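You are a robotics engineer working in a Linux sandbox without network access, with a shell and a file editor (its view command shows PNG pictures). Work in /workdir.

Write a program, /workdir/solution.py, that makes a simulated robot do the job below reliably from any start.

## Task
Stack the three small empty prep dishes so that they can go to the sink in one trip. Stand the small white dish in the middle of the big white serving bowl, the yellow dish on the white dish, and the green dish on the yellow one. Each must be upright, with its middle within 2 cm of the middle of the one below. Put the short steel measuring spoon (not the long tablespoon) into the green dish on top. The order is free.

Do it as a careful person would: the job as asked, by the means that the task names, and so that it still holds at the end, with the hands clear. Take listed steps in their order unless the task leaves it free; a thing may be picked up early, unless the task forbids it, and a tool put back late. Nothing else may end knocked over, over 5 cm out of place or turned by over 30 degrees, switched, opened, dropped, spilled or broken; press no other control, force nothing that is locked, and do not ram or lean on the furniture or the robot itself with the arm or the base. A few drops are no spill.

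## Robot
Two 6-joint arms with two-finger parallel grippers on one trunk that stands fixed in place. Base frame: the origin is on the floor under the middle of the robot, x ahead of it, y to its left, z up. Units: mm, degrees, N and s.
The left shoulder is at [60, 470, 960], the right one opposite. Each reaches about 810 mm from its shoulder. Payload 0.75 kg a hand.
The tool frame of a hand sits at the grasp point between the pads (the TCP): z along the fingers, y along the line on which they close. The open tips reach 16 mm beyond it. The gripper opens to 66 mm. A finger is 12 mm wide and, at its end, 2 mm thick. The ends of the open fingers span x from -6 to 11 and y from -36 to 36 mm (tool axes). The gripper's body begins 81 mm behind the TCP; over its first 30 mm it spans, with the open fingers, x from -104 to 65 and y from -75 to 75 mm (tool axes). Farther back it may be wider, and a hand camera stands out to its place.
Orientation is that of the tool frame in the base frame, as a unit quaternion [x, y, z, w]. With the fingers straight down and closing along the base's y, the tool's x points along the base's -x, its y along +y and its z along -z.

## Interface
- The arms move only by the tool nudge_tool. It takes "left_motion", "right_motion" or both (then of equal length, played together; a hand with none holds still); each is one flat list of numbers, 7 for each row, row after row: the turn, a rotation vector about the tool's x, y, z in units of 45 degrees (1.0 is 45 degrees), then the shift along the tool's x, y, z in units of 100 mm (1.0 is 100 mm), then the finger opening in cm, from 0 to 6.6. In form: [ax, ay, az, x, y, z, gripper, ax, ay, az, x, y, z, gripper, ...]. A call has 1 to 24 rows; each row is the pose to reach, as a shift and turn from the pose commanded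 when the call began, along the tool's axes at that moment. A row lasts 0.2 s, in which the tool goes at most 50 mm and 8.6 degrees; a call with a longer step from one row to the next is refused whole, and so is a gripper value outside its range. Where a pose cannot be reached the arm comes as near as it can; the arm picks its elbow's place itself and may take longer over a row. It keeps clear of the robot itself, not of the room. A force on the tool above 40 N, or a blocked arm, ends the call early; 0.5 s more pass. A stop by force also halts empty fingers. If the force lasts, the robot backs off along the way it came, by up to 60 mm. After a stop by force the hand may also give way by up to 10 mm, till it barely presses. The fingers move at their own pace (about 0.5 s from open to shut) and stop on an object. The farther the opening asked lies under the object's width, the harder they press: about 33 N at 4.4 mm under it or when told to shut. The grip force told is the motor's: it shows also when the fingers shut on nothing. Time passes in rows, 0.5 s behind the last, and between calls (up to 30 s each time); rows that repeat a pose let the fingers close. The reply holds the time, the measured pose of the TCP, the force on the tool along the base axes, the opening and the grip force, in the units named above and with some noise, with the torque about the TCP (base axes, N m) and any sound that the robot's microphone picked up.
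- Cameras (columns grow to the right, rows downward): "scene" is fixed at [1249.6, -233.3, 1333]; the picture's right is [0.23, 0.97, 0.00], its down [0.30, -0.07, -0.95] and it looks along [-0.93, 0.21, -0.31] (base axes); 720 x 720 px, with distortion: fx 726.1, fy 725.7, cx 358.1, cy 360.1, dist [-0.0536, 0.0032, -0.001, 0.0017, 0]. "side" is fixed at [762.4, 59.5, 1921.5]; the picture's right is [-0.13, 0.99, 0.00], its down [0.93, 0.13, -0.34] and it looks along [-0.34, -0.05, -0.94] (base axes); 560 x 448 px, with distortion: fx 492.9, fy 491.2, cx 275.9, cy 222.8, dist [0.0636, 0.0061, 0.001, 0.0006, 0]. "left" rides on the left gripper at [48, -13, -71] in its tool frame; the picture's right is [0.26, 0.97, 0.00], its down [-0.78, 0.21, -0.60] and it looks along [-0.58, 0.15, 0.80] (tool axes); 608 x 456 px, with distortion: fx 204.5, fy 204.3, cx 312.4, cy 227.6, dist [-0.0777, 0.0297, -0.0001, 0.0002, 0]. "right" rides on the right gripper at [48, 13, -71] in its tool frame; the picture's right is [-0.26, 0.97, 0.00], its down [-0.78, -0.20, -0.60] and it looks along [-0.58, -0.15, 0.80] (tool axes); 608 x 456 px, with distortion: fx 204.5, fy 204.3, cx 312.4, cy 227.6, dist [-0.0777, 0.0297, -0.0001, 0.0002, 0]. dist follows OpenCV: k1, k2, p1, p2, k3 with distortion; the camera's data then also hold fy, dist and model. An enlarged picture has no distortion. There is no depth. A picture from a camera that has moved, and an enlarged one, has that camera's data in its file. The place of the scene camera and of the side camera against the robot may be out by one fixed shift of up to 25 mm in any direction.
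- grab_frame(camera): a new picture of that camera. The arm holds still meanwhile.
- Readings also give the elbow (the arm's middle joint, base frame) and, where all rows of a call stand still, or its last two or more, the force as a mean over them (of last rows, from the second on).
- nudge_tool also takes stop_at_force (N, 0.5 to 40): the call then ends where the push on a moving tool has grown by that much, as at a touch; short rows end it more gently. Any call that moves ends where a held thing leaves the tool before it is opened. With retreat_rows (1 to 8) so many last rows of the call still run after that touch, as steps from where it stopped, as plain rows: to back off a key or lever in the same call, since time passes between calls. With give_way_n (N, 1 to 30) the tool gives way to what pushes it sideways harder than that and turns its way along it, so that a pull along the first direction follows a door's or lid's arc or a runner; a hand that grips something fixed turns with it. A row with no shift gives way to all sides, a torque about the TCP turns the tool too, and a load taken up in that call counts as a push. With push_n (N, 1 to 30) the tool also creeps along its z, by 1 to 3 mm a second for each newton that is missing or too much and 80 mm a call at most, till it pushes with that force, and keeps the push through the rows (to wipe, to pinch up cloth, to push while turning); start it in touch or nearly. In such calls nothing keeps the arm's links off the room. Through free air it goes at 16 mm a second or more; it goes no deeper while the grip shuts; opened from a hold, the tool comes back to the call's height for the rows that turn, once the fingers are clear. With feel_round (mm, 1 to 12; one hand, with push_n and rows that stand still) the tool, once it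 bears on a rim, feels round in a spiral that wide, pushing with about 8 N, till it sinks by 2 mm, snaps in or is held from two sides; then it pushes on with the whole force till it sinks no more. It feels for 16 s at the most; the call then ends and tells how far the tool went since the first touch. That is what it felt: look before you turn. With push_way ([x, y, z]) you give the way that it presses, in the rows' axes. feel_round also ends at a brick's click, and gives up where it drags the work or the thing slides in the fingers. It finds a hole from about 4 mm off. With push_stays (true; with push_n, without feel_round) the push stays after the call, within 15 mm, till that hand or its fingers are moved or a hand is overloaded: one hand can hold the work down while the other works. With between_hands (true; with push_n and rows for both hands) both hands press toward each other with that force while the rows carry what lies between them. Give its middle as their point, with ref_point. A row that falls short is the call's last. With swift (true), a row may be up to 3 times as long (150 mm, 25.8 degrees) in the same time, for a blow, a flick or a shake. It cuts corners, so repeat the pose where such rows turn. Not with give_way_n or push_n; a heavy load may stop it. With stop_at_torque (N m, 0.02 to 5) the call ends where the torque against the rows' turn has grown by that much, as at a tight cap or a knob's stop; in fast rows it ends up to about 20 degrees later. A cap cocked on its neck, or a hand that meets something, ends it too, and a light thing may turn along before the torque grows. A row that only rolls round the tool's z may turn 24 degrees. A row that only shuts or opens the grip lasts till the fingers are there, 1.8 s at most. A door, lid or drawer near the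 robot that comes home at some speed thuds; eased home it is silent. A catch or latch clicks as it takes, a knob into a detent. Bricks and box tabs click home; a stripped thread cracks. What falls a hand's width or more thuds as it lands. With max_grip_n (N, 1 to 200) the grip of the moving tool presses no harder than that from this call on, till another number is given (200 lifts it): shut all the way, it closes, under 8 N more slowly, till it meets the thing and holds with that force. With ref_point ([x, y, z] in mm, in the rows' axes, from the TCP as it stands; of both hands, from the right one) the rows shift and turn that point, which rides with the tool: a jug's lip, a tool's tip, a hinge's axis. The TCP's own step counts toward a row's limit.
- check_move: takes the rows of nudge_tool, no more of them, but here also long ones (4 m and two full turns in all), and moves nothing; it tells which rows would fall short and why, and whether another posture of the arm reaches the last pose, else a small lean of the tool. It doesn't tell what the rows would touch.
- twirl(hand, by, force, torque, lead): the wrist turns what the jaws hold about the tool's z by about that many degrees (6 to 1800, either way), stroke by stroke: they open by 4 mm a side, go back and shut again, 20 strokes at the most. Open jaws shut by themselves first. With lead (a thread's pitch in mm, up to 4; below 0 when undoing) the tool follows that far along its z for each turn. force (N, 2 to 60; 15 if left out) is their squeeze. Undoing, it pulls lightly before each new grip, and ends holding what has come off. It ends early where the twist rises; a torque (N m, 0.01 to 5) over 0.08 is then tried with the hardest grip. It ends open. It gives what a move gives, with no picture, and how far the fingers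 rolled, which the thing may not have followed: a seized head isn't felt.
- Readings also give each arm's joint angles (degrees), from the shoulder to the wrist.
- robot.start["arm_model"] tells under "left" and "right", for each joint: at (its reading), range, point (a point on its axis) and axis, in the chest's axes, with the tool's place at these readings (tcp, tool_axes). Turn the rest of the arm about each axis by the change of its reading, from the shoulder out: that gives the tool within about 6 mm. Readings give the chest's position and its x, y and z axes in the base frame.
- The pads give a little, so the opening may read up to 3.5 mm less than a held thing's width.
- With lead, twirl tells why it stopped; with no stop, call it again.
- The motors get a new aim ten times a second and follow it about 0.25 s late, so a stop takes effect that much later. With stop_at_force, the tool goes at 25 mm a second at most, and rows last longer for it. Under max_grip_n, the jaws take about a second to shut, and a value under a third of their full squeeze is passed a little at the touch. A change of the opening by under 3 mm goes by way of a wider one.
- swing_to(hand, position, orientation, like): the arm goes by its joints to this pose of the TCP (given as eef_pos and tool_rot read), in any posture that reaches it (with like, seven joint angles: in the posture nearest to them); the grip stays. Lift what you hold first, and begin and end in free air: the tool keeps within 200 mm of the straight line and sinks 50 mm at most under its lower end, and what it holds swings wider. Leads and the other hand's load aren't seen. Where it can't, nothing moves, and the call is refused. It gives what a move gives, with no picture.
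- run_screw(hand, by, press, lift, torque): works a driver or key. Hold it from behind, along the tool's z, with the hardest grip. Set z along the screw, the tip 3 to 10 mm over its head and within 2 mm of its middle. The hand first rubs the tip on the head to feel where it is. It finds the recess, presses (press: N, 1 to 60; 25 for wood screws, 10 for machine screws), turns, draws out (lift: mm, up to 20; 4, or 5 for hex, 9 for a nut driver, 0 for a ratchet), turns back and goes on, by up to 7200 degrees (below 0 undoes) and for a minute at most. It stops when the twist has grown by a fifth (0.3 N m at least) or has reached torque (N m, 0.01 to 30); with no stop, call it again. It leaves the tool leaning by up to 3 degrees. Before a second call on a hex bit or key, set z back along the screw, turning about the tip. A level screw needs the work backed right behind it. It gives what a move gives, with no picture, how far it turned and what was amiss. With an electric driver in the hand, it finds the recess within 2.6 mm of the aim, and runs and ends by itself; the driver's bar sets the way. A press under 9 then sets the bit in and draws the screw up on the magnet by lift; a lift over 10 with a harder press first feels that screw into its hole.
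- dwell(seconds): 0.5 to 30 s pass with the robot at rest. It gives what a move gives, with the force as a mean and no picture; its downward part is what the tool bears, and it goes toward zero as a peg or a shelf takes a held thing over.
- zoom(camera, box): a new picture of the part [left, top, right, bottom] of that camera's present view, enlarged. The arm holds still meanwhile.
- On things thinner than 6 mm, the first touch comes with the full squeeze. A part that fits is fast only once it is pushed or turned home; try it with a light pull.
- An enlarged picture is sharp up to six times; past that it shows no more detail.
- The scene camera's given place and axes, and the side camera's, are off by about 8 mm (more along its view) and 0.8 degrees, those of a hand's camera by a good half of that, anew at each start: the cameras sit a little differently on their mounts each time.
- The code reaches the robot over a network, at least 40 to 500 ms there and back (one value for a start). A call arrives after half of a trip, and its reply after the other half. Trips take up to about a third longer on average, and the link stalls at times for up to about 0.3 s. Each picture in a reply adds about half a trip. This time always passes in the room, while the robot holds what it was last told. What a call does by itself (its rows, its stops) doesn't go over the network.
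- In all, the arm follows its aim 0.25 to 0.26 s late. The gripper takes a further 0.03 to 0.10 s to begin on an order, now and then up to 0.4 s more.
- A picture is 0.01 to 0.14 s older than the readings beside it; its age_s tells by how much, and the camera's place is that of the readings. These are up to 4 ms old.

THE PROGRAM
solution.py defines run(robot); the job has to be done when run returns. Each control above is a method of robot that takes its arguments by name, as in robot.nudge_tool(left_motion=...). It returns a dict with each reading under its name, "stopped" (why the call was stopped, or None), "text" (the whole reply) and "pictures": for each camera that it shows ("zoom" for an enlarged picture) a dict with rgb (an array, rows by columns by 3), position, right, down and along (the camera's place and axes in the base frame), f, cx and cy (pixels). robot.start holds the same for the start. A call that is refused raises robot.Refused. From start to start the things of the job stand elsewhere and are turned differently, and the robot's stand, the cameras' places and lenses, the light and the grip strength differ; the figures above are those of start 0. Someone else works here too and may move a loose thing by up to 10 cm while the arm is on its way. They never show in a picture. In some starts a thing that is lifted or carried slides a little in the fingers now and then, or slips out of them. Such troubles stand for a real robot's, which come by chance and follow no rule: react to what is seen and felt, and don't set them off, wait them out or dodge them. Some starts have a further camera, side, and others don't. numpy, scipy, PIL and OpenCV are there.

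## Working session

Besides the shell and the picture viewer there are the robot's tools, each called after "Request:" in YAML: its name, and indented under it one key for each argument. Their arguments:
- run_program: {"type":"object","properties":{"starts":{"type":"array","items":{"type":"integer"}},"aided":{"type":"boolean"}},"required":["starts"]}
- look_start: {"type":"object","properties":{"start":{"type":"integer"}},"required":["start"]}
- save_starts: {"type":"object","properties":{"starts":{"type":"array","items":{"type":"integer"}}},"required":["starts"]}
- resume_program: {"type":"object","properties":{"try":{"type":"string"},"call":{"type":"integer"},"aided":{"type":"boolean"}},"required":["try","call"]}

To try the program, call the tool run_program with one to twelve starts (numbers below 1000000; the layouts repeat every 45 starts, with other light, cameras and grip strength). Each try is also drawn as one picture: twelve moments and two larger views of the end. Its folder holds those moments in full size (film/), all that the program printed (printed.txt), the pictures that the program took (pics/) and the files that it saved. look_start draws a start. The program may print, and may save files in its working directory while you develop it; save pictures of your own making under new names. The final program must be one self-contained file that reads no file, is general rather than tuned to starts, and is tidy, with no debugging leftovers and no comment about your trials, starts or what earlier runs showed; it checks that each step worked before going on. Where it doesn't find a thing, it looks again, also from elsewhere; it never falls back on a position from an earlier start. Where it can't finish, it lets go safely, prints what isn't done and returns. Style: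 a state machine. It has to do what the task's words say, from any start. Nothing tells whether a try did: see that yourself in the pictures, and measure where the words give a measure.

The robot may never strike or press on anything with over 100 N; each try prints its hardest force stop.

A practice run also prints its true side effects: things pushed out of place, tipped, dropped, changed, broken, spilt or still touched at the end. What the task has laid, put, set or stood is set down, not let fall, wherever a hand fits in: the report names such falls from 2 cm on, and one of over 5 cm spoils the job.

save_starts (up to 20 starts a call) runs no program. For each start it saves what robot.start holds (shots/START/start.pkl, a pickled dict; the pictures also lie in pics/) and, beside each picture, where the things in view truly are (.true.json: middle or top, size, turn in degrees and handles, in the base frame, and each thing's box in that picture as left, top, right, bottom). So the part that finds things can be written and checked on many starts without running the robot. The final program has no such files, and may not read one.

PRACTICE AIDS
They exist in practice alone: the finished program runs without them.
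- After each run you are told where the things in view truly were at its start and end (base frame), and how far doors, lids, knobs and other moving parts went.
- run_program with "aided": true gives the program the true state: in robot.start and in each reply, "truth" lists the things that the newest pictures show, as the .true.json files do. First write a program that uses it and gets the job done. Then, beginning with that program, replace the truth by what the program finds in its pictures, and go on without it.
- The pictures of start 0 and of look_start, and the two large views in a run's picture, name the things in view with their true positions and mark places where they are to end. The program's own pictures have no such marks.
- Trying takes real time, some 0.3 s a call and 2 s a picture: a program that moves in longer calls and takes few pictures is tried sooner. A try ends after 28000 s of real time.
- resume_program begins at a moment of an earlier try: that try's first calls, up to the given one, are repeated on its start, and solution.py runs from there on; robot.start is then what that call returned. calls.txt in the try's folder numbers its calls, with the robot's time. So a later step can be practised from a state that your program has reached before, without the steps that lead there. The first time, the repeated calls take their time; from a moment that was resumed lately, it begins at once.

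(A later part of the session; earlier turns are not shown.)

```bash
cd /workdir; cat src/c_plan.py
```

```text
# ---------------------------------------------------------------------------------------- planning

APPROACH_OPENING = 30.0
UNFIT = 100.0  # a plan that costs this much breaks a limit
AROUND = turn(UP, np.arange(0, 360, 5))
SPOON_PINCH = along_handle(np.array(-27.0))
BOWL_PULL, STAGGER = 38.0, 7.0
BOWL_GRIPS = shift([119, 0, -18]) @ turn(LEFT, 195) @ turn(UP, [-90, 90]) @ shift(-FINGERTIP)


def box_points(low, high):
    grid = np.stack(np.meshgrid(*[np.linspace(a, b, int((b - a) / 16) + 2) for a, b in zip(low, high)]), -1).reshape(-1, 3)
    return grid[(np.isclose(grid, low) | np.isclose(grid, high)).sum(1) >= 2]


def body_points(hand):
    """The edges of the gripper's rail, camera, camera arm, motor and wrist in the tool frame."""
    y = -13 * SIDE[hand]
    boxes = [((-20, -75, -96), (20, 75, -79)), ((45, y - 10, -88), (65, y + 10, -67)), ((20, y - 10, -98), (55, y + 10, -88)),
             ((-110, -25, -135), (-60, 25, -95)), ((-32, -35, -220), (32, 35, -92))]
    return np.vstack([box_points(*box) for box in boxes])


def finger_corners(opening, behind):
    """For each finger, the four corners of its section at these distances behind the tip."""
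    flanks = np.maximum(-1.5 - 0.35 * behind, -29), 8.4 + 0.2 * behind
    faces = 0.35 + 0.1 * behind, np.minimum(2.4 + 0.44 * behind, 23)
    return np.array([[[x, side * (opening / 2 + y), FINGERTIP[2] - behind] for x in flanks for y in faces]
                     for side in (-1, 1)]).transpose(0, 3, 1, 2)


def section_distance(section):
    """Distance to the wall of a round thing, as a table over radius and height."""
    wall = np.vstack([np.linspace(a, b, 40) for a, b in zip(section, section[1:])])
    return cKDTree(wall).query(np.moveaxis(np.mgrid[0:190, -160:60], 0, -1))[0] - 3


BODY = {hand: body_points(hand) for hand in HANDS}
FINGERS = finger_corners(APPROACH_OPENING, np.array([0, 8, 16, 26, 38, 50, 65])).reshape(-1, 3)
WALL_DISTANCE = {"bowl": section_distance(BOWL_SECTION), "dish": section_distance(DISH_SECTION)}
DISH_POINTS = apply(AROUND[::6], np.array([[DISH_RADIUS, 0, 0], [DISH_WALL, 0, -DISH_HEIGHT]])).reshape(-1, 3)
BOWL_POINTS = apply(AROUND[::2], np.insert(BOWL_SECTION, 1, 0, 1)).reshape(-1, 3)
SPOON_POINTS = np.vstack([SPOON_HEAD + SPOON_HEAD_AXES * np.vstack([AROUND[::6, :3, 0], -UP]), along_handle(np.arange(-62.0, 27, 8))])


def shape_points(name):
    return {"spoon": SPOON_POINTS, "bowl": BOWL_POINTS}.get(name, DISH_POINTS)


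def shape_parts(name):
    """The shape in convex pieces."""
    return np.split(SPOON_POINTS, [13]) if name == "spoon" else [shape_points(name)]


def clearance(points, things):
    """The least distance of each set of points from the walls of these bowls and dishes."""
    least = np.full(points.shape[:-2], 60.0)
    for name, pose in things.items():
        if name != "spoon":
            local = points - place(pose)
            radius = np.clip(np.hypot(local[..., 0], local[..., 1]) + 0.5, 0, 189).astype(int)
            height = np.clip(local[..., 2] + 160.5, 0, 219).astype(int)
            least = np.minimum(least, WALL_DISTANCE["bowl" if name == "bowl" else "dish"][radius, height].min(-1))
    return least


def squeeze(room, tight, ample):
    """A cost that grows as the room shrinks from ample to tight, and leaps if there is less."""
    return (np.maximum(ample - room, 0) / (ample - tight)) ** 2 + UNFIT * (room < tight) * (1 + (tight - room) / 10)


def posture_cost(arm, poses):
    joints = arm.joints(poses)
    margin = np.degrees(np.minimum(joints - JOINT_RANGE[0], JOINT_RANGE[1] - joints)).min(-1)
    spare = STRETCH - norm(arm.wrist(poses))
    return (3 * squeeze(spare, 0, 50) + 4 * squeeze(spare, 0, 18) + squeeze(margin, 0, 12)
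            + 0.1 * joints[..., 5] ** 2 + 0.3 * joints[..., 3] ** 2)


def grips(name):
    """Tool poses in the frame of a thing that hold it, each with a cost.

    A dish is pinched by its wall. The spoon is pinched where its handle is wide and low, for there it does not
    roll over; the fingertips touch the counter and the camera looks at its head.
    """
    options = []
    if name == "spoon":
        for tilt in range(-30, 41, 10):
            for roll in (-16, -8, 0, 8, 16):
                tool = turn(AHEAD, roll) @ turn(LEFT, tilt) @ turn(AHEAD, 180)
                tip = (SPOON_PINCH + 4 * tool[:3, 2]) * FLAT + 5 * abs(tool[2, 0]) * UP
                options.append((shift(tip) @ tool @ shift(-FINGERTIP), (tilt / 20) ** 2 + (roll / 8) ** 2))
    else:
        for side in (-1, 1):
            for tilt in range(10, 56, 3):
                for depth in (18, 15, 12):
                    tip = np.array([depth * np.tan(np.radians(tilt)) / 2, side * DISH_WALL, -depth])
                    cost = ((tilt - 10) / 30) ** 2 + (max(tilt - 45, 0) / 6) ** 2 + ((18 - depth) / 5) ** 2
                    options.append((shift(tip) @ turn(LEFT, 180 - tilt) @ shift(-FINGERTIP), cost))
    return sorted(options, key=lambda option: option[1])


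def stagger(name, things):
    """The level direction in which a thing's weight should lie off the middle of its support.

    A dish's foot is hardly wider than the mouth below, so it never covers all of it, and a load toward the
    gap tips it in. Small steps that all go the same way keep the load away from every gap.
    """
    support = SUPPORT[name]
    if support == "bowl":
        return np.zeros(3)
    way = 2 * unit((SHOULDER["left"] - place(things[support])) * FLAT)
    return unit(way + (place(things[support]) - place(things["white"])) * FLAT)


def seat(name, things):
    """The pose in which a dish is to stand in the stack."""
    return shift(place(things[SUPPORT[name]]) + SEAT[SUPPORT[name]] * UP + STAGGER * stagger(name, things))


def berths(name, things):
    """The poses, with their costs, in which a thing may be let go on its support."""
    if name != "spoon":
        gaps = np.array([0.0, 4.0, 8.0])
        poses = seat(name, things) @ shift(np.outer(gaps, UP))[:, None] @ AROUND
        return poses.reshape(-1, 4, 4), np.repeat(gaps / 2, len(AROUND))
    poses, costs = [], []
    crosswise = 2 * (AROUND[:, :3, 0] @ stagger(name, things) - 0.15) ** 2
    for pitch in (38, 48, 58):
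        for roll in range(-180, 180, 20):
            lying = shift([17, 0, 20 - DISH_DEPTH]) @ turn(LEFT, pitch) @ turn(AHEAD, roll) @ shift(-SPOON_HEAD)
            poses.append(shift(place(things[SUPPORT[name]])) @ AROUND @ lying)
            costs.append(((pitch - 38) / 14) ** 2 + min(abs(roll) / 35, 2) ** 2 + crosswise)
    return np.concatenate(poses), np.concatenate(costs)


def stances(name, pose):
    """The poses that a thing cannot be told from, with their costs."""
    if name == "spoon":
        return pose @ shift(SPOON_PINCH) @ turn(UP, [-8, 0, 8]) @ shift(-SPOON_PINCH), np.array([2.0, 0.0, 2.0])
    return pose @ AROUND, np.zeros(len(AROUND))


class Planner:
    """Chooses tool poses that the arm reaches well and whose way down from above is free."""

    def __init__(self, arms, things, clutter):
        self.arms, self.things, self.clutter = arms, things, clutter

    def crowding(self, arm, name, tools, grip):
        ways = arm.raised(tools[:, None], np.array([0.0, 12, 25, 40, 60, 85, 120]))
        others = {other: pose for other, pose in self.things.items() if other != name}
        body, fingers = apply(ways, BODY[arm.hand]), apply(ways, FINGERS)
        load = apply(ways[:, 1:] @ np.linalg.inv(grip), shape_points(name))
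        room = np.minimum(clearance(body, others), body[..., 2].min(-1) - COUNTER - 5).min(1)
        cost = 4 * squeeze(room, 3, 22) + 2 * squeeze(clearance(fingers, others).min(1), 2, 14)
        return cost + squeeze(clearance(load, others).min(1), 0, 6) + 4 * self.clutter.under(body[:, 0])

    def cheapest(self, arm, name, grip, poses, costs, limit=UNFIT):
        """The best tool pose that holds the thing by this grip in one of these poses, and its cost."""
        tools = poses @ grip
        near = (norm(arm.wrist(tools)) < STRETCH + (0 if limit <= UNFIT else np.inf)) & (tools[:, 2, 2] < 0)
        if not near.any():
            return None, np.inf
        tools = tools[near]
        costs = costs[near] + posture_cost(arm, tools)
        order, best = np.argsort(costs), (None, np.inf)
        for batch in np.split(order, range(12, len(order), 12)):
            if not costs[batch[0]] < min(best[1], limit):
                break
            total = costs[batch] + self.crowding(arm, name, tools[batch], grip)
            if total.min() < min(best[1], limit):
                best = tools[batch[total.argmin()]], total.min()
        return best

    def transfer(self, name, start, goals):
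        """The cheapest way to take a thing from start to one of the goals: cost, hand, grip, pick pose."""
        best = (UNFIT, None, None, None)
        for arm in self.arms.values():
            for grip, cost in grips(name):
                pick, more = self.cheapest(arm, name, grip, *stances(name, start), best[0] - cost)
                if cost + more < best[0]:
                    cost += more + self.cheapest(arm, name, grip, *goals, best[0] - cost - more)[1]
                    if cost < best[0]:
                        best = (cost, arm.hand, grip, pick)
        return best

    def forecast(self, names):
        """What it costs to stack these things in turn, as far as their places are known."""
        things, total = dict(self.things), 0.0
        planner = Planner(self.arms, things, self.clutter)
        for name in names:
            if name in things:
                total += min(planner.transfer(name, things[name], berths(name, things))[0], 25.0)
            if name != "spoon":
                things[name] = seat(name, things)
        return total
```

```bash
cd /workdir; cat src/d_vision.py src/e_search.py
```

```text
# ------------------------------------------------------------------------------------------ vision

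# How strongly a step in red, green and blue, and any step in brightness, speaks for an edge of a thing.
EDGE = {"white": (-0.5, -0.5, 1.0, 0.7), "bowl": (-0.5, -0.5, 1.0, 0.4), "yellow": (0.4, 0.4, -0.8, 0.0),
        "green": (-1.3, 0.8, -0.1, 0.0), "bright": (0.4, 0.4, 0.2, 0.0), "dark": (-0.4, -0.4, -0.2, 0.0)}
RIM_ROUNDING, FOOT_RADIUS, SHOULDER_RADIUS, GLAZE_RADIUS = 2.5, 42.5, 43.3, 42.0


def ramp(value, low, high):
    return np.clip((value - low) / (high - low), 0, 1)


class View:
    """A picture with its camera, and a record of what stands in the way."""

    def __init__(self, picture, correction=np.eye(4), arm=None):
        self.arm = arm  # that bears the camera
        self.rgb = cv2.GaussianBlur(np.asarray(picture["rgb"], np.float32), (0, 0), 0.7)
        camera = shift(np.array(picture["position"], float))
        camera[:3, :3] = np.array([picture["right"], picture["down"], picture["along"]]).T
        self.camera = correction @ camera
        self.focal = np.array([picture["f"], picture.get("fy", picture["f"])])
        self.centre = np.array([picture["cx"], picture["cy"]])
        self.distortion = list(picture.get("dist", np.zeros(5)))[:4]
        self.depth = np.full(self.rgb.shape[:2], 1e5, np.float32)
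        self.counter = np.array([1.3, 1.07, 0.63])

    @property
    def eye(self):
        return place(self.camera)

    def project(self, points):
        local = (points - self.eye) @ self.camera[:3, :3]
        x, y = np.moveaxis(np.clip(local[..., :2] / np.maximum(local[..., 2:], 1e-3), -2.5, 2.5), -1, 0)
        k1, k2, p1, p2 = self.distortion
        r = x * x + y * y
        gain = 1 + k1 * np.minimum(r, 4) + k2 * np.minimum(r, 4) ** 2
        return np.stack([x * gain + 2 * p1 * x * y + p2 * (r + 2 * x * x),
                         y * gain + 2 * p2 * x * y + p1 * (r + 2 * y * y)], -1) * self.focal + self.centre

    @staticmethod
    def sample(image, pixels):
        pixels = pixels.astype(np.float32).reshape(len(pixels), -1, 2)
        return cv2.remap(image, pixels[..., 0], pixels[..., 1], cv2.INTER_LINEAR, borderMode=cv2.BORDER_REPLICATE)

    def sees(self, points):
        pixels, size = self.project(points), np.array(self.depth.shape[::-1])
        column, row = np.moveaxis(np.clip(pixels, 0, size - 1).astype(int), -1, 0)
        return ((pixels > 3) & (pixels < size - 4)).all(-1) & (norm(points - self.eye) < self.depth[row, column])

    def frame(self, points):
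        """The part of the picture that holds these points: left, top, right, bottom."""
        pixels, size = self.project(points), np.array(self.depth.shape[::-1])
        low = np.clip(pixels.min(0), 0, size - 30)
        return [int(value) for value in (*low, *np.clip(pixels.max(0), low + 30, size))]

    def cover(self, points):
        """Note that the convex body with these corners hides what lies behind it."""
        mask = np.zeros(self.depth.shape, np.uint8)
        cv2.fillConvexPoly(mask, cv2.convexHull(self.project(points).astype(np.int32)), 1)
        mask = cv2.dilate(mask, np.ones((7, 7), np.uint8)) > 0
        self.depth[mask] = np.minimum(self.depth[mask], norm(points - self.eye).mean())

    def cover_fingers(self, tool, opening):
        for finger in finger_corners(opening, np.arange(0, 80, 8)):
            for near, far in zip(finger, finger[1:]):
                self.cover(apply(tool, np.vstack([near, far])))


def edge_set(points, tangents, outward, look, keep=slice(None)):
    return np.hstack([points, tangents, outward, np.tile(EDGE[look], (len(points), 1))])[keep]


def outline(name, eye):
    """The edges of a dish or the bowl as seen from eye, in its own frame."""
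    distance, height = norm(eye * FLAT), eye[2]
    radial = (turn(UP, bearing(eye) + 2.5) @ AROUND)[:, :3, 0]
    tangent = np.cross(UP, radial)

    def contour(radius, z, toward):
        middle = radial * radius + z * UP
        side = unit(np.cross(tangent, middle - eye))
        side *= np.sign((side * toward).sum(1))[:, None]
        return middle + RIM_ROUNDING * side, tangent, side

    near = radial @ eye > (BOWL_RADIUS if name == "bowl" else DISH_RADIUS)
    outward = radial - UP * np.where(near, 1, -1)[:, None] * np.sign(height)
    if name == "bowl":
        return edge_set(*contour(BOWL_RADIUS - RIM_ROUNDING, -RIM_ROUNDING, outward), name)
    edges = [edge_set(*contour(FOOT_RADIUS - RIM_ROUNDING, RIM_ROUNDING - DISH_HEIGHT, radial - UP), name,
                      near != (height < -DISH_HEIGHT))]
    if name == "white":
        edges.append(edge_set(*contour(DISH_WALL, -RIM_ROUNDING, radial + UP), name, near != (height > 0)))
        edges.append(edge_set(*contour(DISH_WALL, -RIM_ROUNDING, UP - radial), "bright", near & (height > 5)))
    else:
        inward = UP * np.where(near, 1, -1)[:, None] - radial
        edges.append(edge_set(radial * GLAZE_RADIUS, tangent, inward, name, near | (height > 0.35 * distance)))
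    if distance > DISH_RADIUS + 15:
        z = np.r_[-4, -7, np.linspace(-14, 4 - DISH_HEIGHT, 9)]
        radius = np.interp(z, [-DISH_HEIGHT, -10, -8], [FOOT_RADIUS, SHOULDER_RADIUS, DISH_RADIUS])
        for side in (-1, 1):
            normal = turn(UP, bearing(eye) + side * np.degrees(np.arccos(radius / distance)))[:, :3, 0]
            points = normal * radius[:, None] + z[:, None] * UP
            at_rim = points + (eye - points) * (-z / np.maximum(height - z, 1))[:, None]
            edges.append(edge_set(points, np.tile(UP, (len(z), 1)), normal, name,
                                  (norm(at_rim * FLAT) > DISH_RADIUS - 0.5) | (height < 0)))
    return np.vstack(edges)


def fingertip_outline(view, tool, opening):
    """The edges of both fingertips in the tool frame."""
    edges = []
    for finger in finger_corners(opening, np.array([0, 24])):
        corners = finger.reshape(-1, 3)
        hull = cv2.convexHull(view.project(apply(tool, corners)).astype(np.float32), returnPoints=False)[:, 0]
        for a, b in zip(corners[hull], corners[np.roll(hull, 1)]):
            if max(a[2], b[2]) > FINGERTIP[2] - 1:
                points = a + (b - a) * np.linspace(0.12, 0.88, int(norm(b - a) / 1.5))[:, None]
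                edges.append(edge_set(points, 0 * points + b - a, points - corners.mean(0), "dark"))
    return np.vstack(edges)


def edge_offsets(view, pose, edges, reach):
    """Search across each edge: its normal in the picture, the pixels to the best step, and how clear that is."""
    points, tangents, outward = (edges[:, i:i + 3] for i in (0, 3, 6))
    pixels = view.project(apply(pose, points))
    along = unit(view.project(apply(pose, points + 0.2 * unit(tangents))) - pixels)
    across = along[:, ::-1] * [1, -1]
    across *= np.sign(((view.project(apply(pose, points + 0.2 * unit(outward))) - pixels) * across).sum(1))[:, None]
    steps = np.arange(-reach - 1.5, reach + 1.6, 0.5)
    line = pixels[:, None] + across[:, None] * steps[:, None]
    profile = sum(view.sample(view.rgb, line + along[:, None] * side) for side in (-1.5, 0, 1.5)) / 3
    change = (profile[:, :-4] - profile[:, 4:]) / (profile.mean((1, 2), keepdims=True) + 10)
    response = (change / view.counter * edges[:, None, 9:12]).sum(2) + edges[:, 12:] * np.abs(change.mean(2))
    left, middle, right, steps = response[:, :-2], response[:, 1:-1], response[:, 2:], steps[3:-3]
    peaks = np.maximum(middle, 0) * (middle >= left) * (middle >= right)
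    best = np.arange(len(edges)), (peaks * np.exp(-(steps / reach) ** 2)).argmax(1)
    fine = (right - left)[best] / np.maximum((2 * middle - left - right)[best], 1e-6) / 4
    return across, steps[best[1]] + np.clip(fine, -0.5, 0.5), peaks[best] ** 2 / (peaks[best] ** 2 + 0.06 ** 2)


@dataclass
class Sighting:
    pose: np.ndarray
    quality: float  # the share of the visible outline that lies on an edge in the picture
    score: float
    doubt: np.ndarray = None  # the covariance of the pose, as a twist


def fit_edges(view, edges_for, guess, doubt, start, reaches=(8, 6, 4, 3, 2, 2)):
    """Move an outline from start onto the picture's edges. doubt: mm and degrees by which guess may be off."""
    stiffness = 1 / np.r_[doubt[:3], np.radians([doubt[3], doubt[3], 0.01])] ** 2
    pose = start
    for reach in reaches:
        edges = edges_for(pose)
        if len(edges) < 14:
            return None
        across, offset, clarity = edge_offsets(view, pose, edges, reach)
        points = apply(pose, edges[:, :3])
        moves = [*np.eye(3), *[np.cross(axis, points - place(pose)) / 50 for axis in np.eye(3)]]
        slopes = np.stack([((view.project(points + 0.1 * move) - view.project(points)) * across).sum(1) for move in moves], 1)
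        slopes *= [10, 10, 10, 500, 500, 500]
        back, spread, step = twist(pose, guess), max(reach / 3, 0.6), np.zeros(6)
        for width in (3, 1.5, 1, 1):
            weight = clarity / (1 + ((offset - slopes @ step) / (width * spread)) ** 2) ** 2 / (2 * spread) ** 2
            covariance = np.linalg.inv(slopes.T * weight @ slopes + np.diag(stiffness))
            step = covariance @ (slopes.T * weight @ offset + stiffness * back)
        pose = moved(pose, step)
    support = (clarity * np.exp(-((offset - slopes @ step) / 1.2) ** 2)).sum()
    return Sighting(pose, support / len(edges), support / (len(edges) + 12) - 0.01 * stiffness @ (back - step) ** 2, covariance)


def best_fit(view, edges_for, guess, doubt, step):
    """The best fit from starts all round the guess, so many mm from it, and then all round that fit."""
    offsets = step * np.vstack([np.zeros(3), np.eye(3), -np.eye(3), 1.2 * (np.mgrid[:2, :2, :2].reshape(3, -1).T * 2 - 1)])
    best = Sighting(guess, 0.0, 0.0)
    for _ in range(2):
        fits = [fit_edges(view, edges_for, guess, doubt, shift(offset) @ best.pose) for offset in offsets]
        best = max([best, *filter(None, fits)], key=lambda fit: fit.score)
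    return best


def track(view, name, guess, millimetres=10.0, degrees=4.0, bowl=None):
    """Measure a dish or the bowl near its guessed pose; a dish in the bowl also by the bowl, which is so far from it."""
    def edges_for(pose):
        eye = place(relative(pose, view.camera))
        edges = outline(name, eye)
        if bowl is not None:
            edges = np.vstack([edges, outline("bowl", eye - bowl) + np.r_[bowl, np.zeros(10)]])
        return edges[view.sees(apply(pose, edges[:, :3]))]

    return best_fit(view, edges_for, guess, [millimetres] * 3 + [degrees], min(0.6 * millimetres, 7))


def fingertips(view, tool, opening):
    """Where the picture shows the tool to be."""
    edges = fingertip_outline(view, tool, opening)
    return best_fit(view, lambda pose: edges, tool, [6, 6, 6, 0.01], 4)


# ------------------------------------------------------------------------------------------ search

WORK_AREA = (180, 830), (-640, 640)
CLEAR_SIGHT = 680.0  # how far a hand's camera shows small things well


def counter_grid(step, area=WORK_AREA):
    """Points on the counter, as rows along x and columns along y."""
    (x0, x1), (y0, y1) = area
    return np.stack(np.broadcast_arrays(*np.ogrid[x0:x1:step, y0:y1:step], COUNTER), -1)


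def counter_colour(view):
    """The counter's colour in this camera, free of its brightness."""
    points = counter_grid(12, ((330, 720), (-420, 420))).reshape(-1, 3)
    colours = view.sample(view.rgb, view.project(points[view.sees(points)]))[:, 0] + 3
    return np.median(colours / colours.mean(1, keepdims=True), 0)


def colour_maps(view):
    """How surely each pixel is white, yellow, green or bare counter, judged against the counter's colour."""
    red, green, blue = np.moveaxis(np.log((view.rgb + 3) / view.counter), -1, 0)
    light = view.rgb.mean(2) / np.percentile(view.rgb.mean(2), 85)
    white = ramp(blue - red, 0.04, 0.16) * ramp(blue - red, 0.8, 0.6) * ramp(green - red, 0.32, 0.2)
    maps = {"white": white * ramp(light, 0.15, 0.3), "bowl": white * ramp(light, 0.45, 0.65),
            "yellow": ramp(red - blue, 0.5, 0.9), "green": ramp(green - red, 0.18, 0.35),
            "bare": ramp(np.abs(blue - red), 0.45, 0.35) * ramp(np.abs(green - red), 0.18, 0.13) * ramp(light, 0.25, 0.4)}
    return {colour: share.astype(np.float32) for colour, share in maps.items()}


def ring(radius, z, degrees):
    return turn(UP, np.array(degrees, float))[:, :3, 0] * radius + z * UP


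def colour_match(view, name, middles):
    """How well the colours fit an upright dish or bowl with the middle of its rim at each of these points."""
    maps = colour_maps(view)
    facing = shift(middles) @ turn(UP, bearing(view.eye - middles))

    def share(colour, *rings):
        points = apply(facing, np.vstack(rings))
        seen = view.sees(points)
        values = view.sample(maps[colour], view.project(points))
        return np.where(seen.mean(1) > 0.35, (values * seen).sum(1) / np.maximum(seen.sum(1), 1), 0.5)

    far, near = range(90, 271, 30), range(-60, 61, 20)
    if name == "bowl":
        inside = share("bowl", ring(108, 0, range(0, 360, 15)), ring(75, 0, range(0, 360, 30)))
        return inside * (1 - share("white", ring(142, 0, far), ring(142, -BOWL_HEIGHT, near)))
    wall = share(name, *[ring(43, z, range(-50, 51, 25)) for z in (-8, -22, -36)])
    beyond = share(name, ring(57, 0, far), ring(57, -DISH_HEIGHT, near))
    if name == "white":
        wall *= 1 - np.minimum(2 * sum(share(other, ring(44, -3, range(-100, 101, 20))) for other in DISHES[1:]), 1)
    return share("white", ring(30, 0, range(0, 360, 40))) * wall * (1 - beyond)


def search(view, name, level, slack=10.0, area=WORK_AREA):
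    """Find a dish or the bowl anywhere in the picture, its rim near this level; None if it is not there."""
    middles = counter_grid(12 if name == "bowl" else 7, area).reshape(-1, 3) * FLAT + level * UP
    middles = middles[view.sees(middles[:, None] + ring(BOWL_RADIUS * (name == "bowl"), 0, range(0, 360, 30))).mean(1) > 0.4]
    if not len(middles):
        return None
    match, found = colour_match(view, name, middles), []
    for _ in range(3):
        if match.max() < 0.35:
            break
        middle = middles[match.argmax()]
        match[norm(middles - middle) < 40] = 0
        seen = track(view, name, shift(middle), slack, 4)
        seen.score *= colour_match(view, name, place(seen.pose)[None])[0]
        if seen.score > 0.25 and abs(seen.pose[2, 3] - level) < 3 * slack and lean(seen.pose) < 12:
            found.append(seen)
    return max(found, key=lambda seen: seen.score, default=None)


HEAD_POINTS = SPOON_HEAD + SPOON_HEAD_AXES * np.vstack([ring(0.85, 0, range(0, 360, 20)), ring(0.45, 0, range(0, 360, 60))])
HANDLE_POINTS = along_handle(np.arange(-60.0, 25, 3))
# All round the spoon, and where a longer handle would go on.
HALO_POINTS = np.vstack([SPOON_HEAD + ring(25, 0, range(-135, 136, 9)), HANDLE_POINTS[0] + ring(14, 0, range(90, 271, 30)),
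                         HANDLE_POINTS[:-2] - 12 * LEFT, HANDLE_POINTS[:-2] + 12 * LEFT, along_handle(np.arange(-96.0, -74, 4))])


def blur(image, sigma):
    return cv2.GaussianBlur(image, (0, 0), sigma)


def sharpness(view):
    """How much the brightness changes from pixel to pixel."""
    grey = np.log(view.rgb + 8).mean(2)
    return blur(np.abs(grey - blur(grey, 1.5)), 1.5)


class SteelMap:
    """A level plane seen from above. Steel shows on it by sharp edges, by being bluer than the counter, and by glints."""
    STEP = 1.5

    def __init__(self, view, area, level=COUNTER):
        self.eye, self.grid = view.eye, counter_grid(self.STEP, area) + (level - COUNTER + SPOON_HEAD[2]) * UP
        pixels, seen = view.project(self.grid), view.sees(self.grid) & (norm(self.grid - view.eye) < CLEAR_SIGHT)
        colours = np.log(view.sample(view.rgb, pixels) + 8)
        colours = (colours - np.median(colours[seen] if seen.any() else colours[0], 0)) * seen[..., None]
        green, blue, grey = colours[..., 1] - colours[..., 0], colours[..., 2] - colours[..., 0], colours.mean(2)
        bluer, brighter = (values + 1.28 - cv2.medianBlur(np.clip(100 * values + 128, 0, 255).astype(np.uint8), 51) / 100
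                           for values in (blue, grey))
        signs = np.maximum(bluer, 0) / 0.14 + np.maximum(brighter / 0.25, -brighter / 0.6) + view.sample(sharpness(view), pixels) / 0.035
        steel = np.tanh(np.maximum(signs - 0.25, 0)) * seen
        foreign = np.maximum(ramp(-grey, 0.55, 0.8), ramp(np.abs(green - blue / 3), 0.1, 0.18))
        self.seen = seen.astype(np.float32)
        self.steel = (steel * ramp(blur(foreign, 4), 0.6, 0.2)).astype(np.float32)
        self.taken = np.where(seen, np.max([steel, foreign, ramp(np.abs(blue), 0.25, 0.4)], 0), 0.35).astype(np.float32)

    def mean(self, image, poses, points):
        points = apply(poses, points) - self.eye
        points = self.eye + points * (self.grid[0, 0, 2] - self.eye[2]) / points[..., 2:]
        return View.sample(image, (points - self.grid[0, 0])[..., 1::-1] / self.STEP).mean(1)

    def match(self, poses):
        """How well a spoon in each of these poses fits: steel at its head and handle, nothing round about."""
        head, handle = (self.mean(self.steel, poses, points) / np.maximum(self.mean(self.seen, poses, points), 0.7)
                        for points in (HEAD_POINTS, HANDLE_POINTS))
        return np.sqrt(np.maximum(head, 0.1) * handle) - 1.3 * self.mean(self.taken, poses, HALO_POINTS)

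    def overhang(self, pose):
        """The share of the steel joined to a spoon in this pose that lies outside it, as with a fork or a longer spoon."""
        pieces = cv2.connectedComponents((self.steel > 0.75).astype(np.uint8))[1]
        local = (self.grid - place(pose)) @ pose[:3, :3]
        off = np.hypot(np.maximum(np.abs(local[..., 0]) - 48, 0), norm(local[..., 1:] - SPOON_HEAD[1:]))
        joined = np.isin(pieces, pieces[off < 8]) & (pieces > 0)
        return (joined & (off > 28)).sum() / max(joined.sum(), 1)

    def blobs(self, count):
        contrast = blur(self.steel, 5) - 0.8 * blur(self.taken, 18)
        peaks = (contrast == cv2.dilate(contrast, np.ones((9, 9)))) & (contrast > 0.1)
        return self.grid[peaks][np.argsort(-contrast[peaks])][:count]


def climb(score, state, steps):
    """The state near this one that scores best, and its score."""
    moves = np.stack(np.meshgrid(*[(0, -1, 1)] * len(steps)), -1).reshape(-1, len(steps)) * steps
    for scale in np.geomspace(1, 0.25, 7):
        scores = score(state + scale * moves)
        state = state + scale * moves[scores.argmax()]
    return state, scores.max()


def lying_spoon(states):
    """Poses of the spoon on the counter, from the x and y of its head, its bearing and its roll."""
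    x, y, heading, roll = np.moveaxis(states, -1, 0)
    sin, cos = np.sin(np.radians(roll)), np.cos(np.radians(roll))
    height = COUNTER + np.hypot(SPOON_HEAD_AXES[1] * sin, SPOON_HEAD[2] * cos)
    return (shift(np.stack([x, y, height], -1)) @ turn(UP, heading) @ turn(LEFT, -4 * np.minimum(1 - cos, 1))
            @ turn(AHEAD, roll) @ shift(-SPOON_HEAD))


def search_spoon(view, area):
    """The places that look like the short spoon, the best first; one that lies on its side is given as if it lay flat."""
    plane = SteelMap(view, area)

    def score(states):
        poses = lying_spoon(states)
        return plane.match(poses) - 0.03 * (1 - poses[:, 2, 2])

    starts, found = [], []
    for x, y, _ in plane.blobs(60):
        states = np.array([[x, y, heading, 0] for heading in range(0, 360, 5)])
        scores = score(states)
        starts.append((scores.max(), states[scores.argmax()]))
    for _, start in sorted(starts, key=lambda start: -start[0])[:6]:
        fits = [climb(score, start + [0, 0, 0, roll], np.array([3, 3, 3, 15])) for roll in (0, -50, 50)]
        state, quality = max(fits, key=lambda fit: fit[1])
        pinch = apply(lying_spoon(state), SPOON_PINCH[None])[0]
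        flat = shift(pinch * FLAT + COUNTER * UP) @ turn(UP, state[2]) @ shift(-SPOON_PINCH * FLAT)
        found.append(Sighting(flat, quality, quality - plane.overhang(lying_spoon(state))))
    return sorted(found, key=lambda seen: -seen.score)


def glint(view, dish):
    """How much sharp contrast there is in a dish's mouth: little on bare glaze, much on steel."""
    mouth = apply(dish, np.vstack([ring(radius, 0, range(0, 360, 6)) for radius in range(2, 30, 2)]))
    return np.percentile(view.sample(sharpness(view), view.project(mouth)), 95)


class Clutter:
    """A map of where the counter is bare (0), taken up (1) or not seen yet (NaN)."""
    STEP = 5

    def __init__(self):
        self.grid = counter_grid(self.STEP)
        self.taken = np.full(self.grid.shape[:2], np.nan, np.float32)

    def add(self, view):
        grey = np.log(view.rgb.mean(2) + 8)
        wiry = ramp(np.abs(grey - blur(grey, 2)), 0.04, 0.08)
        taken = cv2.dilate(np.maximum(1 - colour_maps(view)["bare"], wiry), np.ones((3, 3)))
        seen = view.sees(self.grid) & (norm(self.grid - view.eye) < CLEAR_SIGHT)
        self.taken = np.fmin(self.taken, np.where(seen, view.sample(taken, view.project(self.grid)), np.nan))

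    def crowded(self, radius, unseen):
        """For each cell, the worst within so many mm."""
        disc = cv2.getStructuringElement(cv2.MORPH_ELLIPSE, (2 * int(radius / self.STEP) + 1,) * 2)
        return cv2.dilate(cv2.blur(np.nan_to_num(self.taken, nan=unseen), (3, 3)), disc)

    def under(self, points):
        """How likely each set of points is to meet something that lies on the counter."""
        cells = np.clip((points - self.grid[0, 0])[..., :2] / self.STEP + 0.5, 0, np.array(self.taken.shape) - 1).astype(int)
        return (self.crowded(10, 0.3)[cells[..., 0], cells[..., 1]] * ramp(points[..., 2] - COUNTER, 80, 55)).max(-1)

    def free_spots(self, radius):
        return self.grid[self.crowded(radius, 1.0) < 0.5]
```

```bash
cd /workdir; sed -n 1,290p src/f_job.py
```

```text
# --------------------------------------------------------------------------------------------- job

RESTING_LEVEL = {"bowl": COUNTER + BOWL_HEIGHT, "spoon": COUNTER, **dict.fromkeys(DISHES, COUNTER + DISH_HEIGHT)}
# Places of the left hand, mirrored for the right: position, bearing and tilt.
LOOKOUTS = (([290, 290, 1250], -15, 15), ([380, 170, 1200], -35, 25), ([330, 430, 1250], 5, 20), ([250, 220, 1230], -40, 0))
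SEARCH_ROUND = [(hand, lookout) for lookout in LOOKOUTS for hand in ("right", "left")]
PARKING = ([270, 440, 1240], 0, 10)
POOR_FIT, GOOD_FIT, SURE_FIT = 0.3, 0.45, 0.78
SPOON_FIT, STEEL_GLINT = 0.43, 0.066
HOVER = 40.0
MAX_PICKS, MAX_STEPS = 7, 160


class State(Enum):
    SURVEY = auto()
    INSPECT = auto()
    LOCATE = auto()
    PLAN = auto()
    PULL_BOWL = auto()
    APPROACH = auto()
    GRASP = auto()
    CARRY = auto()
    SET_DOWN = auto()
    RECOVER = auto()
    FINISH = auto()


def tool_pose(position, heading, tilt):
    return shift(np.array(position, float)) @ turn(UP, heading) @ turn(LEFT, 180 - tilt)


def around(pose, radius):
    return tuple((middle - radius, middle + radius) for middle in place(pose)[:2])


class Job:
    """The state machine. Each state is the method of its name and returns the next state."""

    def __init__(self, robot):
        self.robot = robot
        self.arms = {hand: Arm(robot, hand) for hand in HANDS}
        self.arm = self.arms["right"]
        self.mounts, self.tints = {}, {}  # per camera: how far it sits off, how it shows the counter
        self.things, self.clutter = {}, Clutter()
        self.planner = Planner(self.arms, self.things, self.clutter)
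        self.stack = {}  # for each thing that has been put in its place, its offset from the bowl
        self.name = None  # the thing in work
        self.origin = None  # where it was picked up
        self.grip = None  # the tool's pose in that thing's frame
        self.stopover = None  # where it is to be set down on the counter, if it cannot go straight to the stack
        self.berth = None  # the pose in which it is to be let go, from its support's place
        self.pull = None  # the shift that is to bring the bowl nearer
        self.window = None  # a view past the held thing, and the tool's pose at that time
        self.searches = {name: cycle(SEARCH_ROUND) for name in RESTING_LEVEL}
        self.front = np.inf  # the least x at which a thing has been seen to stand on the counter
        self.holding = self.bowl_pulled = self.bowl_rechecked = False
        self.picks = dict.fromkeys(ORDER, 0)

    def run(self):
        state = State.SURVEY
        for _ in range(MAX_STEPS):
            try:
                state = getattr(self, state.name.lower())()
            except (Stopped, self.robot.Refused) as trouble:
                print(f"{state.name}: {trouble}")
                self.holding &= "left the tool" not in str(trouble)
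                state = State.RECOVER
            if state is State.FINISH:
                break
        self.finish()

    # ---- seeing

    def look(self, camera=None, box=None):
        """A new view; a hand's camera is set right by where it shows the fingertips."""
        camera = camera or self.arm.hand
        reply = self.robot.zoom(camera=camera, box=box) if box else self.robot.grab_frame(camera=camera)
        picture = reply["pictures"]["zoom" if box else camera]
        view = View(picture)
        if camera in HANDS:
            arm = self.arms[camera]
            best = self.mounts.get(camera, Sighting(np.eye(4), 0, 0))
            if not box and arm.opening > WIDE_OPEN - 2 and best.quality < 0.9:
                tips = fingertips(view, arm.reading, arm.opening)
                if tips.quality > max(best.quality, 0.6):
                    best = self.mounts[camera] = Sighting(relative(tips.pose, arm.reading), tips.quality, tips.score)
            view = View(picture, arm.pose @ best.pose @ np.linalg.inv(arm.reading), arm)
            view.cover_fingers(arm.pose, arm.opening)
        if camera not in self.tints:
            self.tints[camera] = counter_colour(view)
        view.counter = self.tints[camera]
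        return view

    def spoons(self, view, area):
        """The places that look like the spoon, clear of the dishes and the bowl."""
        view = copy(view)
        view.depth = view.depth.copy()
        for name, pose in self.things.items():
            if name != "spoon":
                view.cover(apply(pose, 1.12 * shape_points(name)))
        return search_spoon(view, area)

    def find(self, view, name):
        """Search a view for a thing on the counter and note its pose; what may be the spoon is seen enlarged."""
        if name != "spoon":
            seen = search(view, name, RESTING_LEVEL[name], 10 if view.arm else 20)
            return seen and self.note(view, name, seen)
        tried = []
        for guess in self.spoons(view, WORK_AREA):
            if guess.score > 0.25 and len(tried) < 3 and all(apart(guess.pose, pose) > 60 for pose in tried):
                tried.append(guess.pose)
                enlarged = self.look(view.arm.hand, view.frame(place(guess.pose) + ring(125, 0, range(0, 360, 30))))
                for seen in self.spoons(enlarged, around(guess.pose, 130))[:1]:
                    if seen.score > SPOON_FIT:
                        return self.note(view, name, seen)
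        return None

    def measure(self, view, name, millimetres=10.0, degrees=4.0):
        """Measure a thing afresh near where it is known to be."""
        known = self.things[name]
        if name != "spoon":
            seen = track(view, name, known, millimetres, degrees)
            return self.note(view, name, seen) if seen.quality > GOOD_FIT else None
        for seen in search_spoon(view, around(known, 130)):
            if seen.score > 0.8 * SPOON_FIT and apart(seen.pose, known) < 25 and seen.pose[:3, 0] @ known[:3, 0] > 0.93:
                return self.note(view, name, seen)
        return None

    def refind(self, view, name, millimetres):
        """Measure a dish or the bowl where it was; unless it surely is there, search the whole view too."""
        seen = track(view, name, self.things[name], millimetres)
        if seen.quality < SURE_FIT:
            seen = max(filter(None, (seen, search(view, name, RESTING_LEVEL[name]))), key=lambda seen: seen.quality)
        return self.note(view, name, seen) if seen.quality > GOOD_FIT else None

    def measure_support(self, view, millimetres):
        """Measure the top of the stack and the bowl as one; False if they are in view but do not fit."""
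        support, bowl = SUPPORT[self.name], place(self.things["bowl"])
        top = place(self.things[support])
        seen = track(view, support, shift(top), millimetres, 1.5, None if support == "bowl" else bowl - top)
        if seen.quality > GOOD_FIT:
            self.put("bowl", shift(place(seen.pose) + bowl - top))
        return seen.doubt is None or seen.quality > POOR_FIT

    def note(self, view, name, seen):
        """Take in a sighting. What stands on the counter is upright, and so tells how the arm misreads its pose."""
        if name != "spoon" and lean(seen.pose) < 10:
            in_bowl = name != "bowl" and "bowl" in self.things and apart(seen.pose, self.things["bowl"]) < 100
            if view.arm and not in_bowl and abs(seen.pose[2, 3] - RESTING_LEVEL[name]) < 25:
                change = view.arm.calibrate(seen, RESTING_LEVEL[name])
                view.camera, seen.pose = change @ view.camera, change @ seen.pose
                self.front = min(self.front, seen.pose[0, 3])
            seen.pose = moved(seen.pose, np.r_[0, 0, 0, righting(seen.pose)])
        self.put(name, seen.pose)
        return seen

    def put(self, name, pose):
        self.things[name] = pose
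        if name == "bowl":
            self.things.update({stacked: shift(place(pose) + offset) for stacked, offset in self.stack.items()})

    def seek(self, name):
        """Look for a thing from one place after another, going on from where the last search ended."""
        for hand, lookout in islice(self.searches[name], len(SEARCH_ROUND)):
            self.use(hand)
            self.go_to(lookout)
            if self.find(self.look(), name) or (name != "spoon" and self.find(self.look("scene"), name)):
                return True
        print(f"The {name} is not to be seen.")
        return False

    # ---- moving

    def headroom(self, tool):
        """How far the tool must rise from this pose to pass over everything, with what it holds."""
        points = [BODY[self.arm.hand], FINGERS]
        if self.holding:
            points.append(apply(np.linalg.inv(self.grip), shape_points(self.name)))
        tops = [pose[2, 3] + 40 * (name == "spoon") for name, pose in self.things.items() if name != self.name or not self.holding]
        return max(tops + [COUNTER + BOWL_HEIGHT]) + 20 - apply(tool, np.vstack(points))[:, 2].min()

    def above(self, tool, at_least=0.0):
        return self.arm.raised(tool, max(self.headroom(tool), at_least))

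    def rise(self):
        height = self.headroom(self.arm.pose)
        if height > 3:
            self.arm.line(*self.arm.raised(self.arm.pose, np.linspace(0, height + 3, 5)[1:]))

    def travel(self, goal, jaws=None):
        self.rise()
        self.arm.jaws = self.arm.jaws if jaws is None else jaws
        self.arm.swing(goal)

    def go_to(self, station):
        (x, y, z), heading, tilt = station
        side = SIDE[self.arm.hand]
        self.travel(self.arm.within_reach(tool_pose([x, y * side, z], heading * side, tilt)), WIDE_OPEN)

    def go_to_vantage(self, pose, height, aside=0.0):
        """Point the open fingers at a thing from so high above it, as steeply as the arm can."""
        for tilt in range(15, 61, 3):
            tool = tool_pose(place(pose), bearing(place(pose) - self.arm.shoulder) + aside, tilt)
            tool = tool @ shift(-UP * height / np.cos(np.radians(tilt)))
            if norm(self.arm.wrist(tool)) < STRETCH - 25:
                break
        self.travel(self.above(tool), WIDE_OPEN)

    def outlooks(self, over):
        """Poses near this one, the best first, from which the held thing does not hide the bowl."""
        view, tool = self.window
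        steps = np.mgrid[-160:161:40, -160:161:40, 0:61:60].reshape(3, -1).T
        turned = shift(place(over) + steps)[:, None] @ turn(UP, [0, -25, 25]) @ shift(-place(over)) @ over
        poses = self.arm.within_reach(turned.reshape(-1, 4, 4), TAUT)
        rim = apply(self.things["bowl"], ring(BOWL_RADIUS, 0, range(0, 360, 10)))
        shown = view.sees(apply(tool @ np.linalg.inv(poses), rim)).mean(1)
        detour = norm(place(poses) - place(over)) / 500 + norm(poses[:, :3, 1] - over[:3, 1]) / 5
        return poses[np.argsort(detour - np.minimum(shown, 0.65) + posture_cost(self.arm, poses) / 10)]

    def use(self, hand):
        """Work with this hand from now on, the other one out of its way."""
        if hand != self.arm.hand:
            self.go_to(PARKING)
            self.arm = self.arms[hand]

    def hand_for(self, pose):
        """The nearer hand, or the one at work if it is not much farther."""
        return min(HANDS, key=lambda hand: norm(place(pose) - SHOULDER[hand]) - 90 * (hand == self.arm.hand))

    def touch_counter(self, tool):
        """Lower the fingertips till they touch the counter."""
        self.arm.line(self.arm.raised(tool, 24.0), self.arm.raised(tool, 12.0), pace=8)
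        for _ in range(3):
            self.arm.feel(shift(-9 * UP) @ tool)
            if self.arm.pose[2, 3] < tool[2, 3] + 8:
                break

    def grips_something(self):
        """Whether a wall is between the fingers; the spoon's handle may be too thin to tell."""
        return self.name == "spoon" or 1.8 < self.arm.opening < 16

    def let_go(self):
        """Open and withdraw: from a dish upward, from the spoon backward, lest a finger under it lift it."""
        self.holding = False
        self.arm.grip(APPROACH_OPENING if self.name != "spoon" else 22.0)
        pose = self.arm.pose
        self.arm.line(pose @ shift(-30 * UP) if self.name == "spoon" else self.arm.raised(pose, 30.0), pace=10)
        self.rise()

    # ---- planning

    def goals(self):
        """The poses in which the thing in work may be let go next."""
        if self.stopover is not None:
            return stances(self.name, self.stopover)
        return berths(self.name, self.things)

    def plan_pull(self):
        """A way to slide the bowl that eases the rest of the job by much: cost, hand, grip, pose."""
        rest = [name for name in ORDER if name not in self.stack]
        best = (self.planner.forecast(rest) - (15 if self.stack else 5), None, None, None)
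        loose = {name: pose for name, pose in self.things.items() if name in rest}
        facings = shift(place(self.things["bowl"])) @ AROUND
        for way in turn(UP, np.arange(130, 231, 25))[:, :3, 0] if best[0] > 3 else ():
            pull = shift(BOWL_PULL * way)
            after = {name: pose if name in rest else pull @ pose for name, pose in self.things.items()}
            onward = Planner(self.arms, after, self.clutter).forecast(rest)
            onward += 4 * squeeze(clearance(apply(after["bowl"], BOWL_POINTS), loose), 4, 20)
            for arm, grip in product(self.arms.values(), BOWL_GRIPS):
                costs = 4 * (1 - facings[:, :3, 0] @ way) + posture_cost(arm, pull @ facings @ grip)
                tool, cost = self.planner.cheapest(arm, "bowl", grip, facings, costs)
                if onward + cost / 4 < best[0]:
                    best, self.pull = (onward + cost / 4, arm.hand, grip, tool), pull
        return best

    def plan_stopover(self):
        """A free spot on the counter that one grip reaches and another goes on from."""
        name, best, goals = self.name, (UNFIT, None, None, None), self.goals()
        spots = self.clutter.free_spots(80 if name == "spoon" else 60) * FLAT + RESTING_LEVEL[name] * UP
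        others = [(pose, 200 if other == "bowl" else 125) for other, pose in self.things.items() if other != name]
        spots = spots[np.all([spots[:, 0] > self.front] + [norm((spots - place(pose)) * FLAT) > room for pose, room in others], 0)]
        for _ in range(16):
            if not len(spots):
                break
            spot = spots[np.max([norm(spots - SHOULDER[hand]) for hand in HANDS], 0).argmin()]
            spots = spots[norm(spots - spot) > 60]
            for heading in range(0, 360, 60) if name == "spoon" else [0]:
                resting = shift(spot) @ turn(UP, heading)
                onward = self.planner.transfer(name, resting, goals)[0]
                if onward < best[0]:
```

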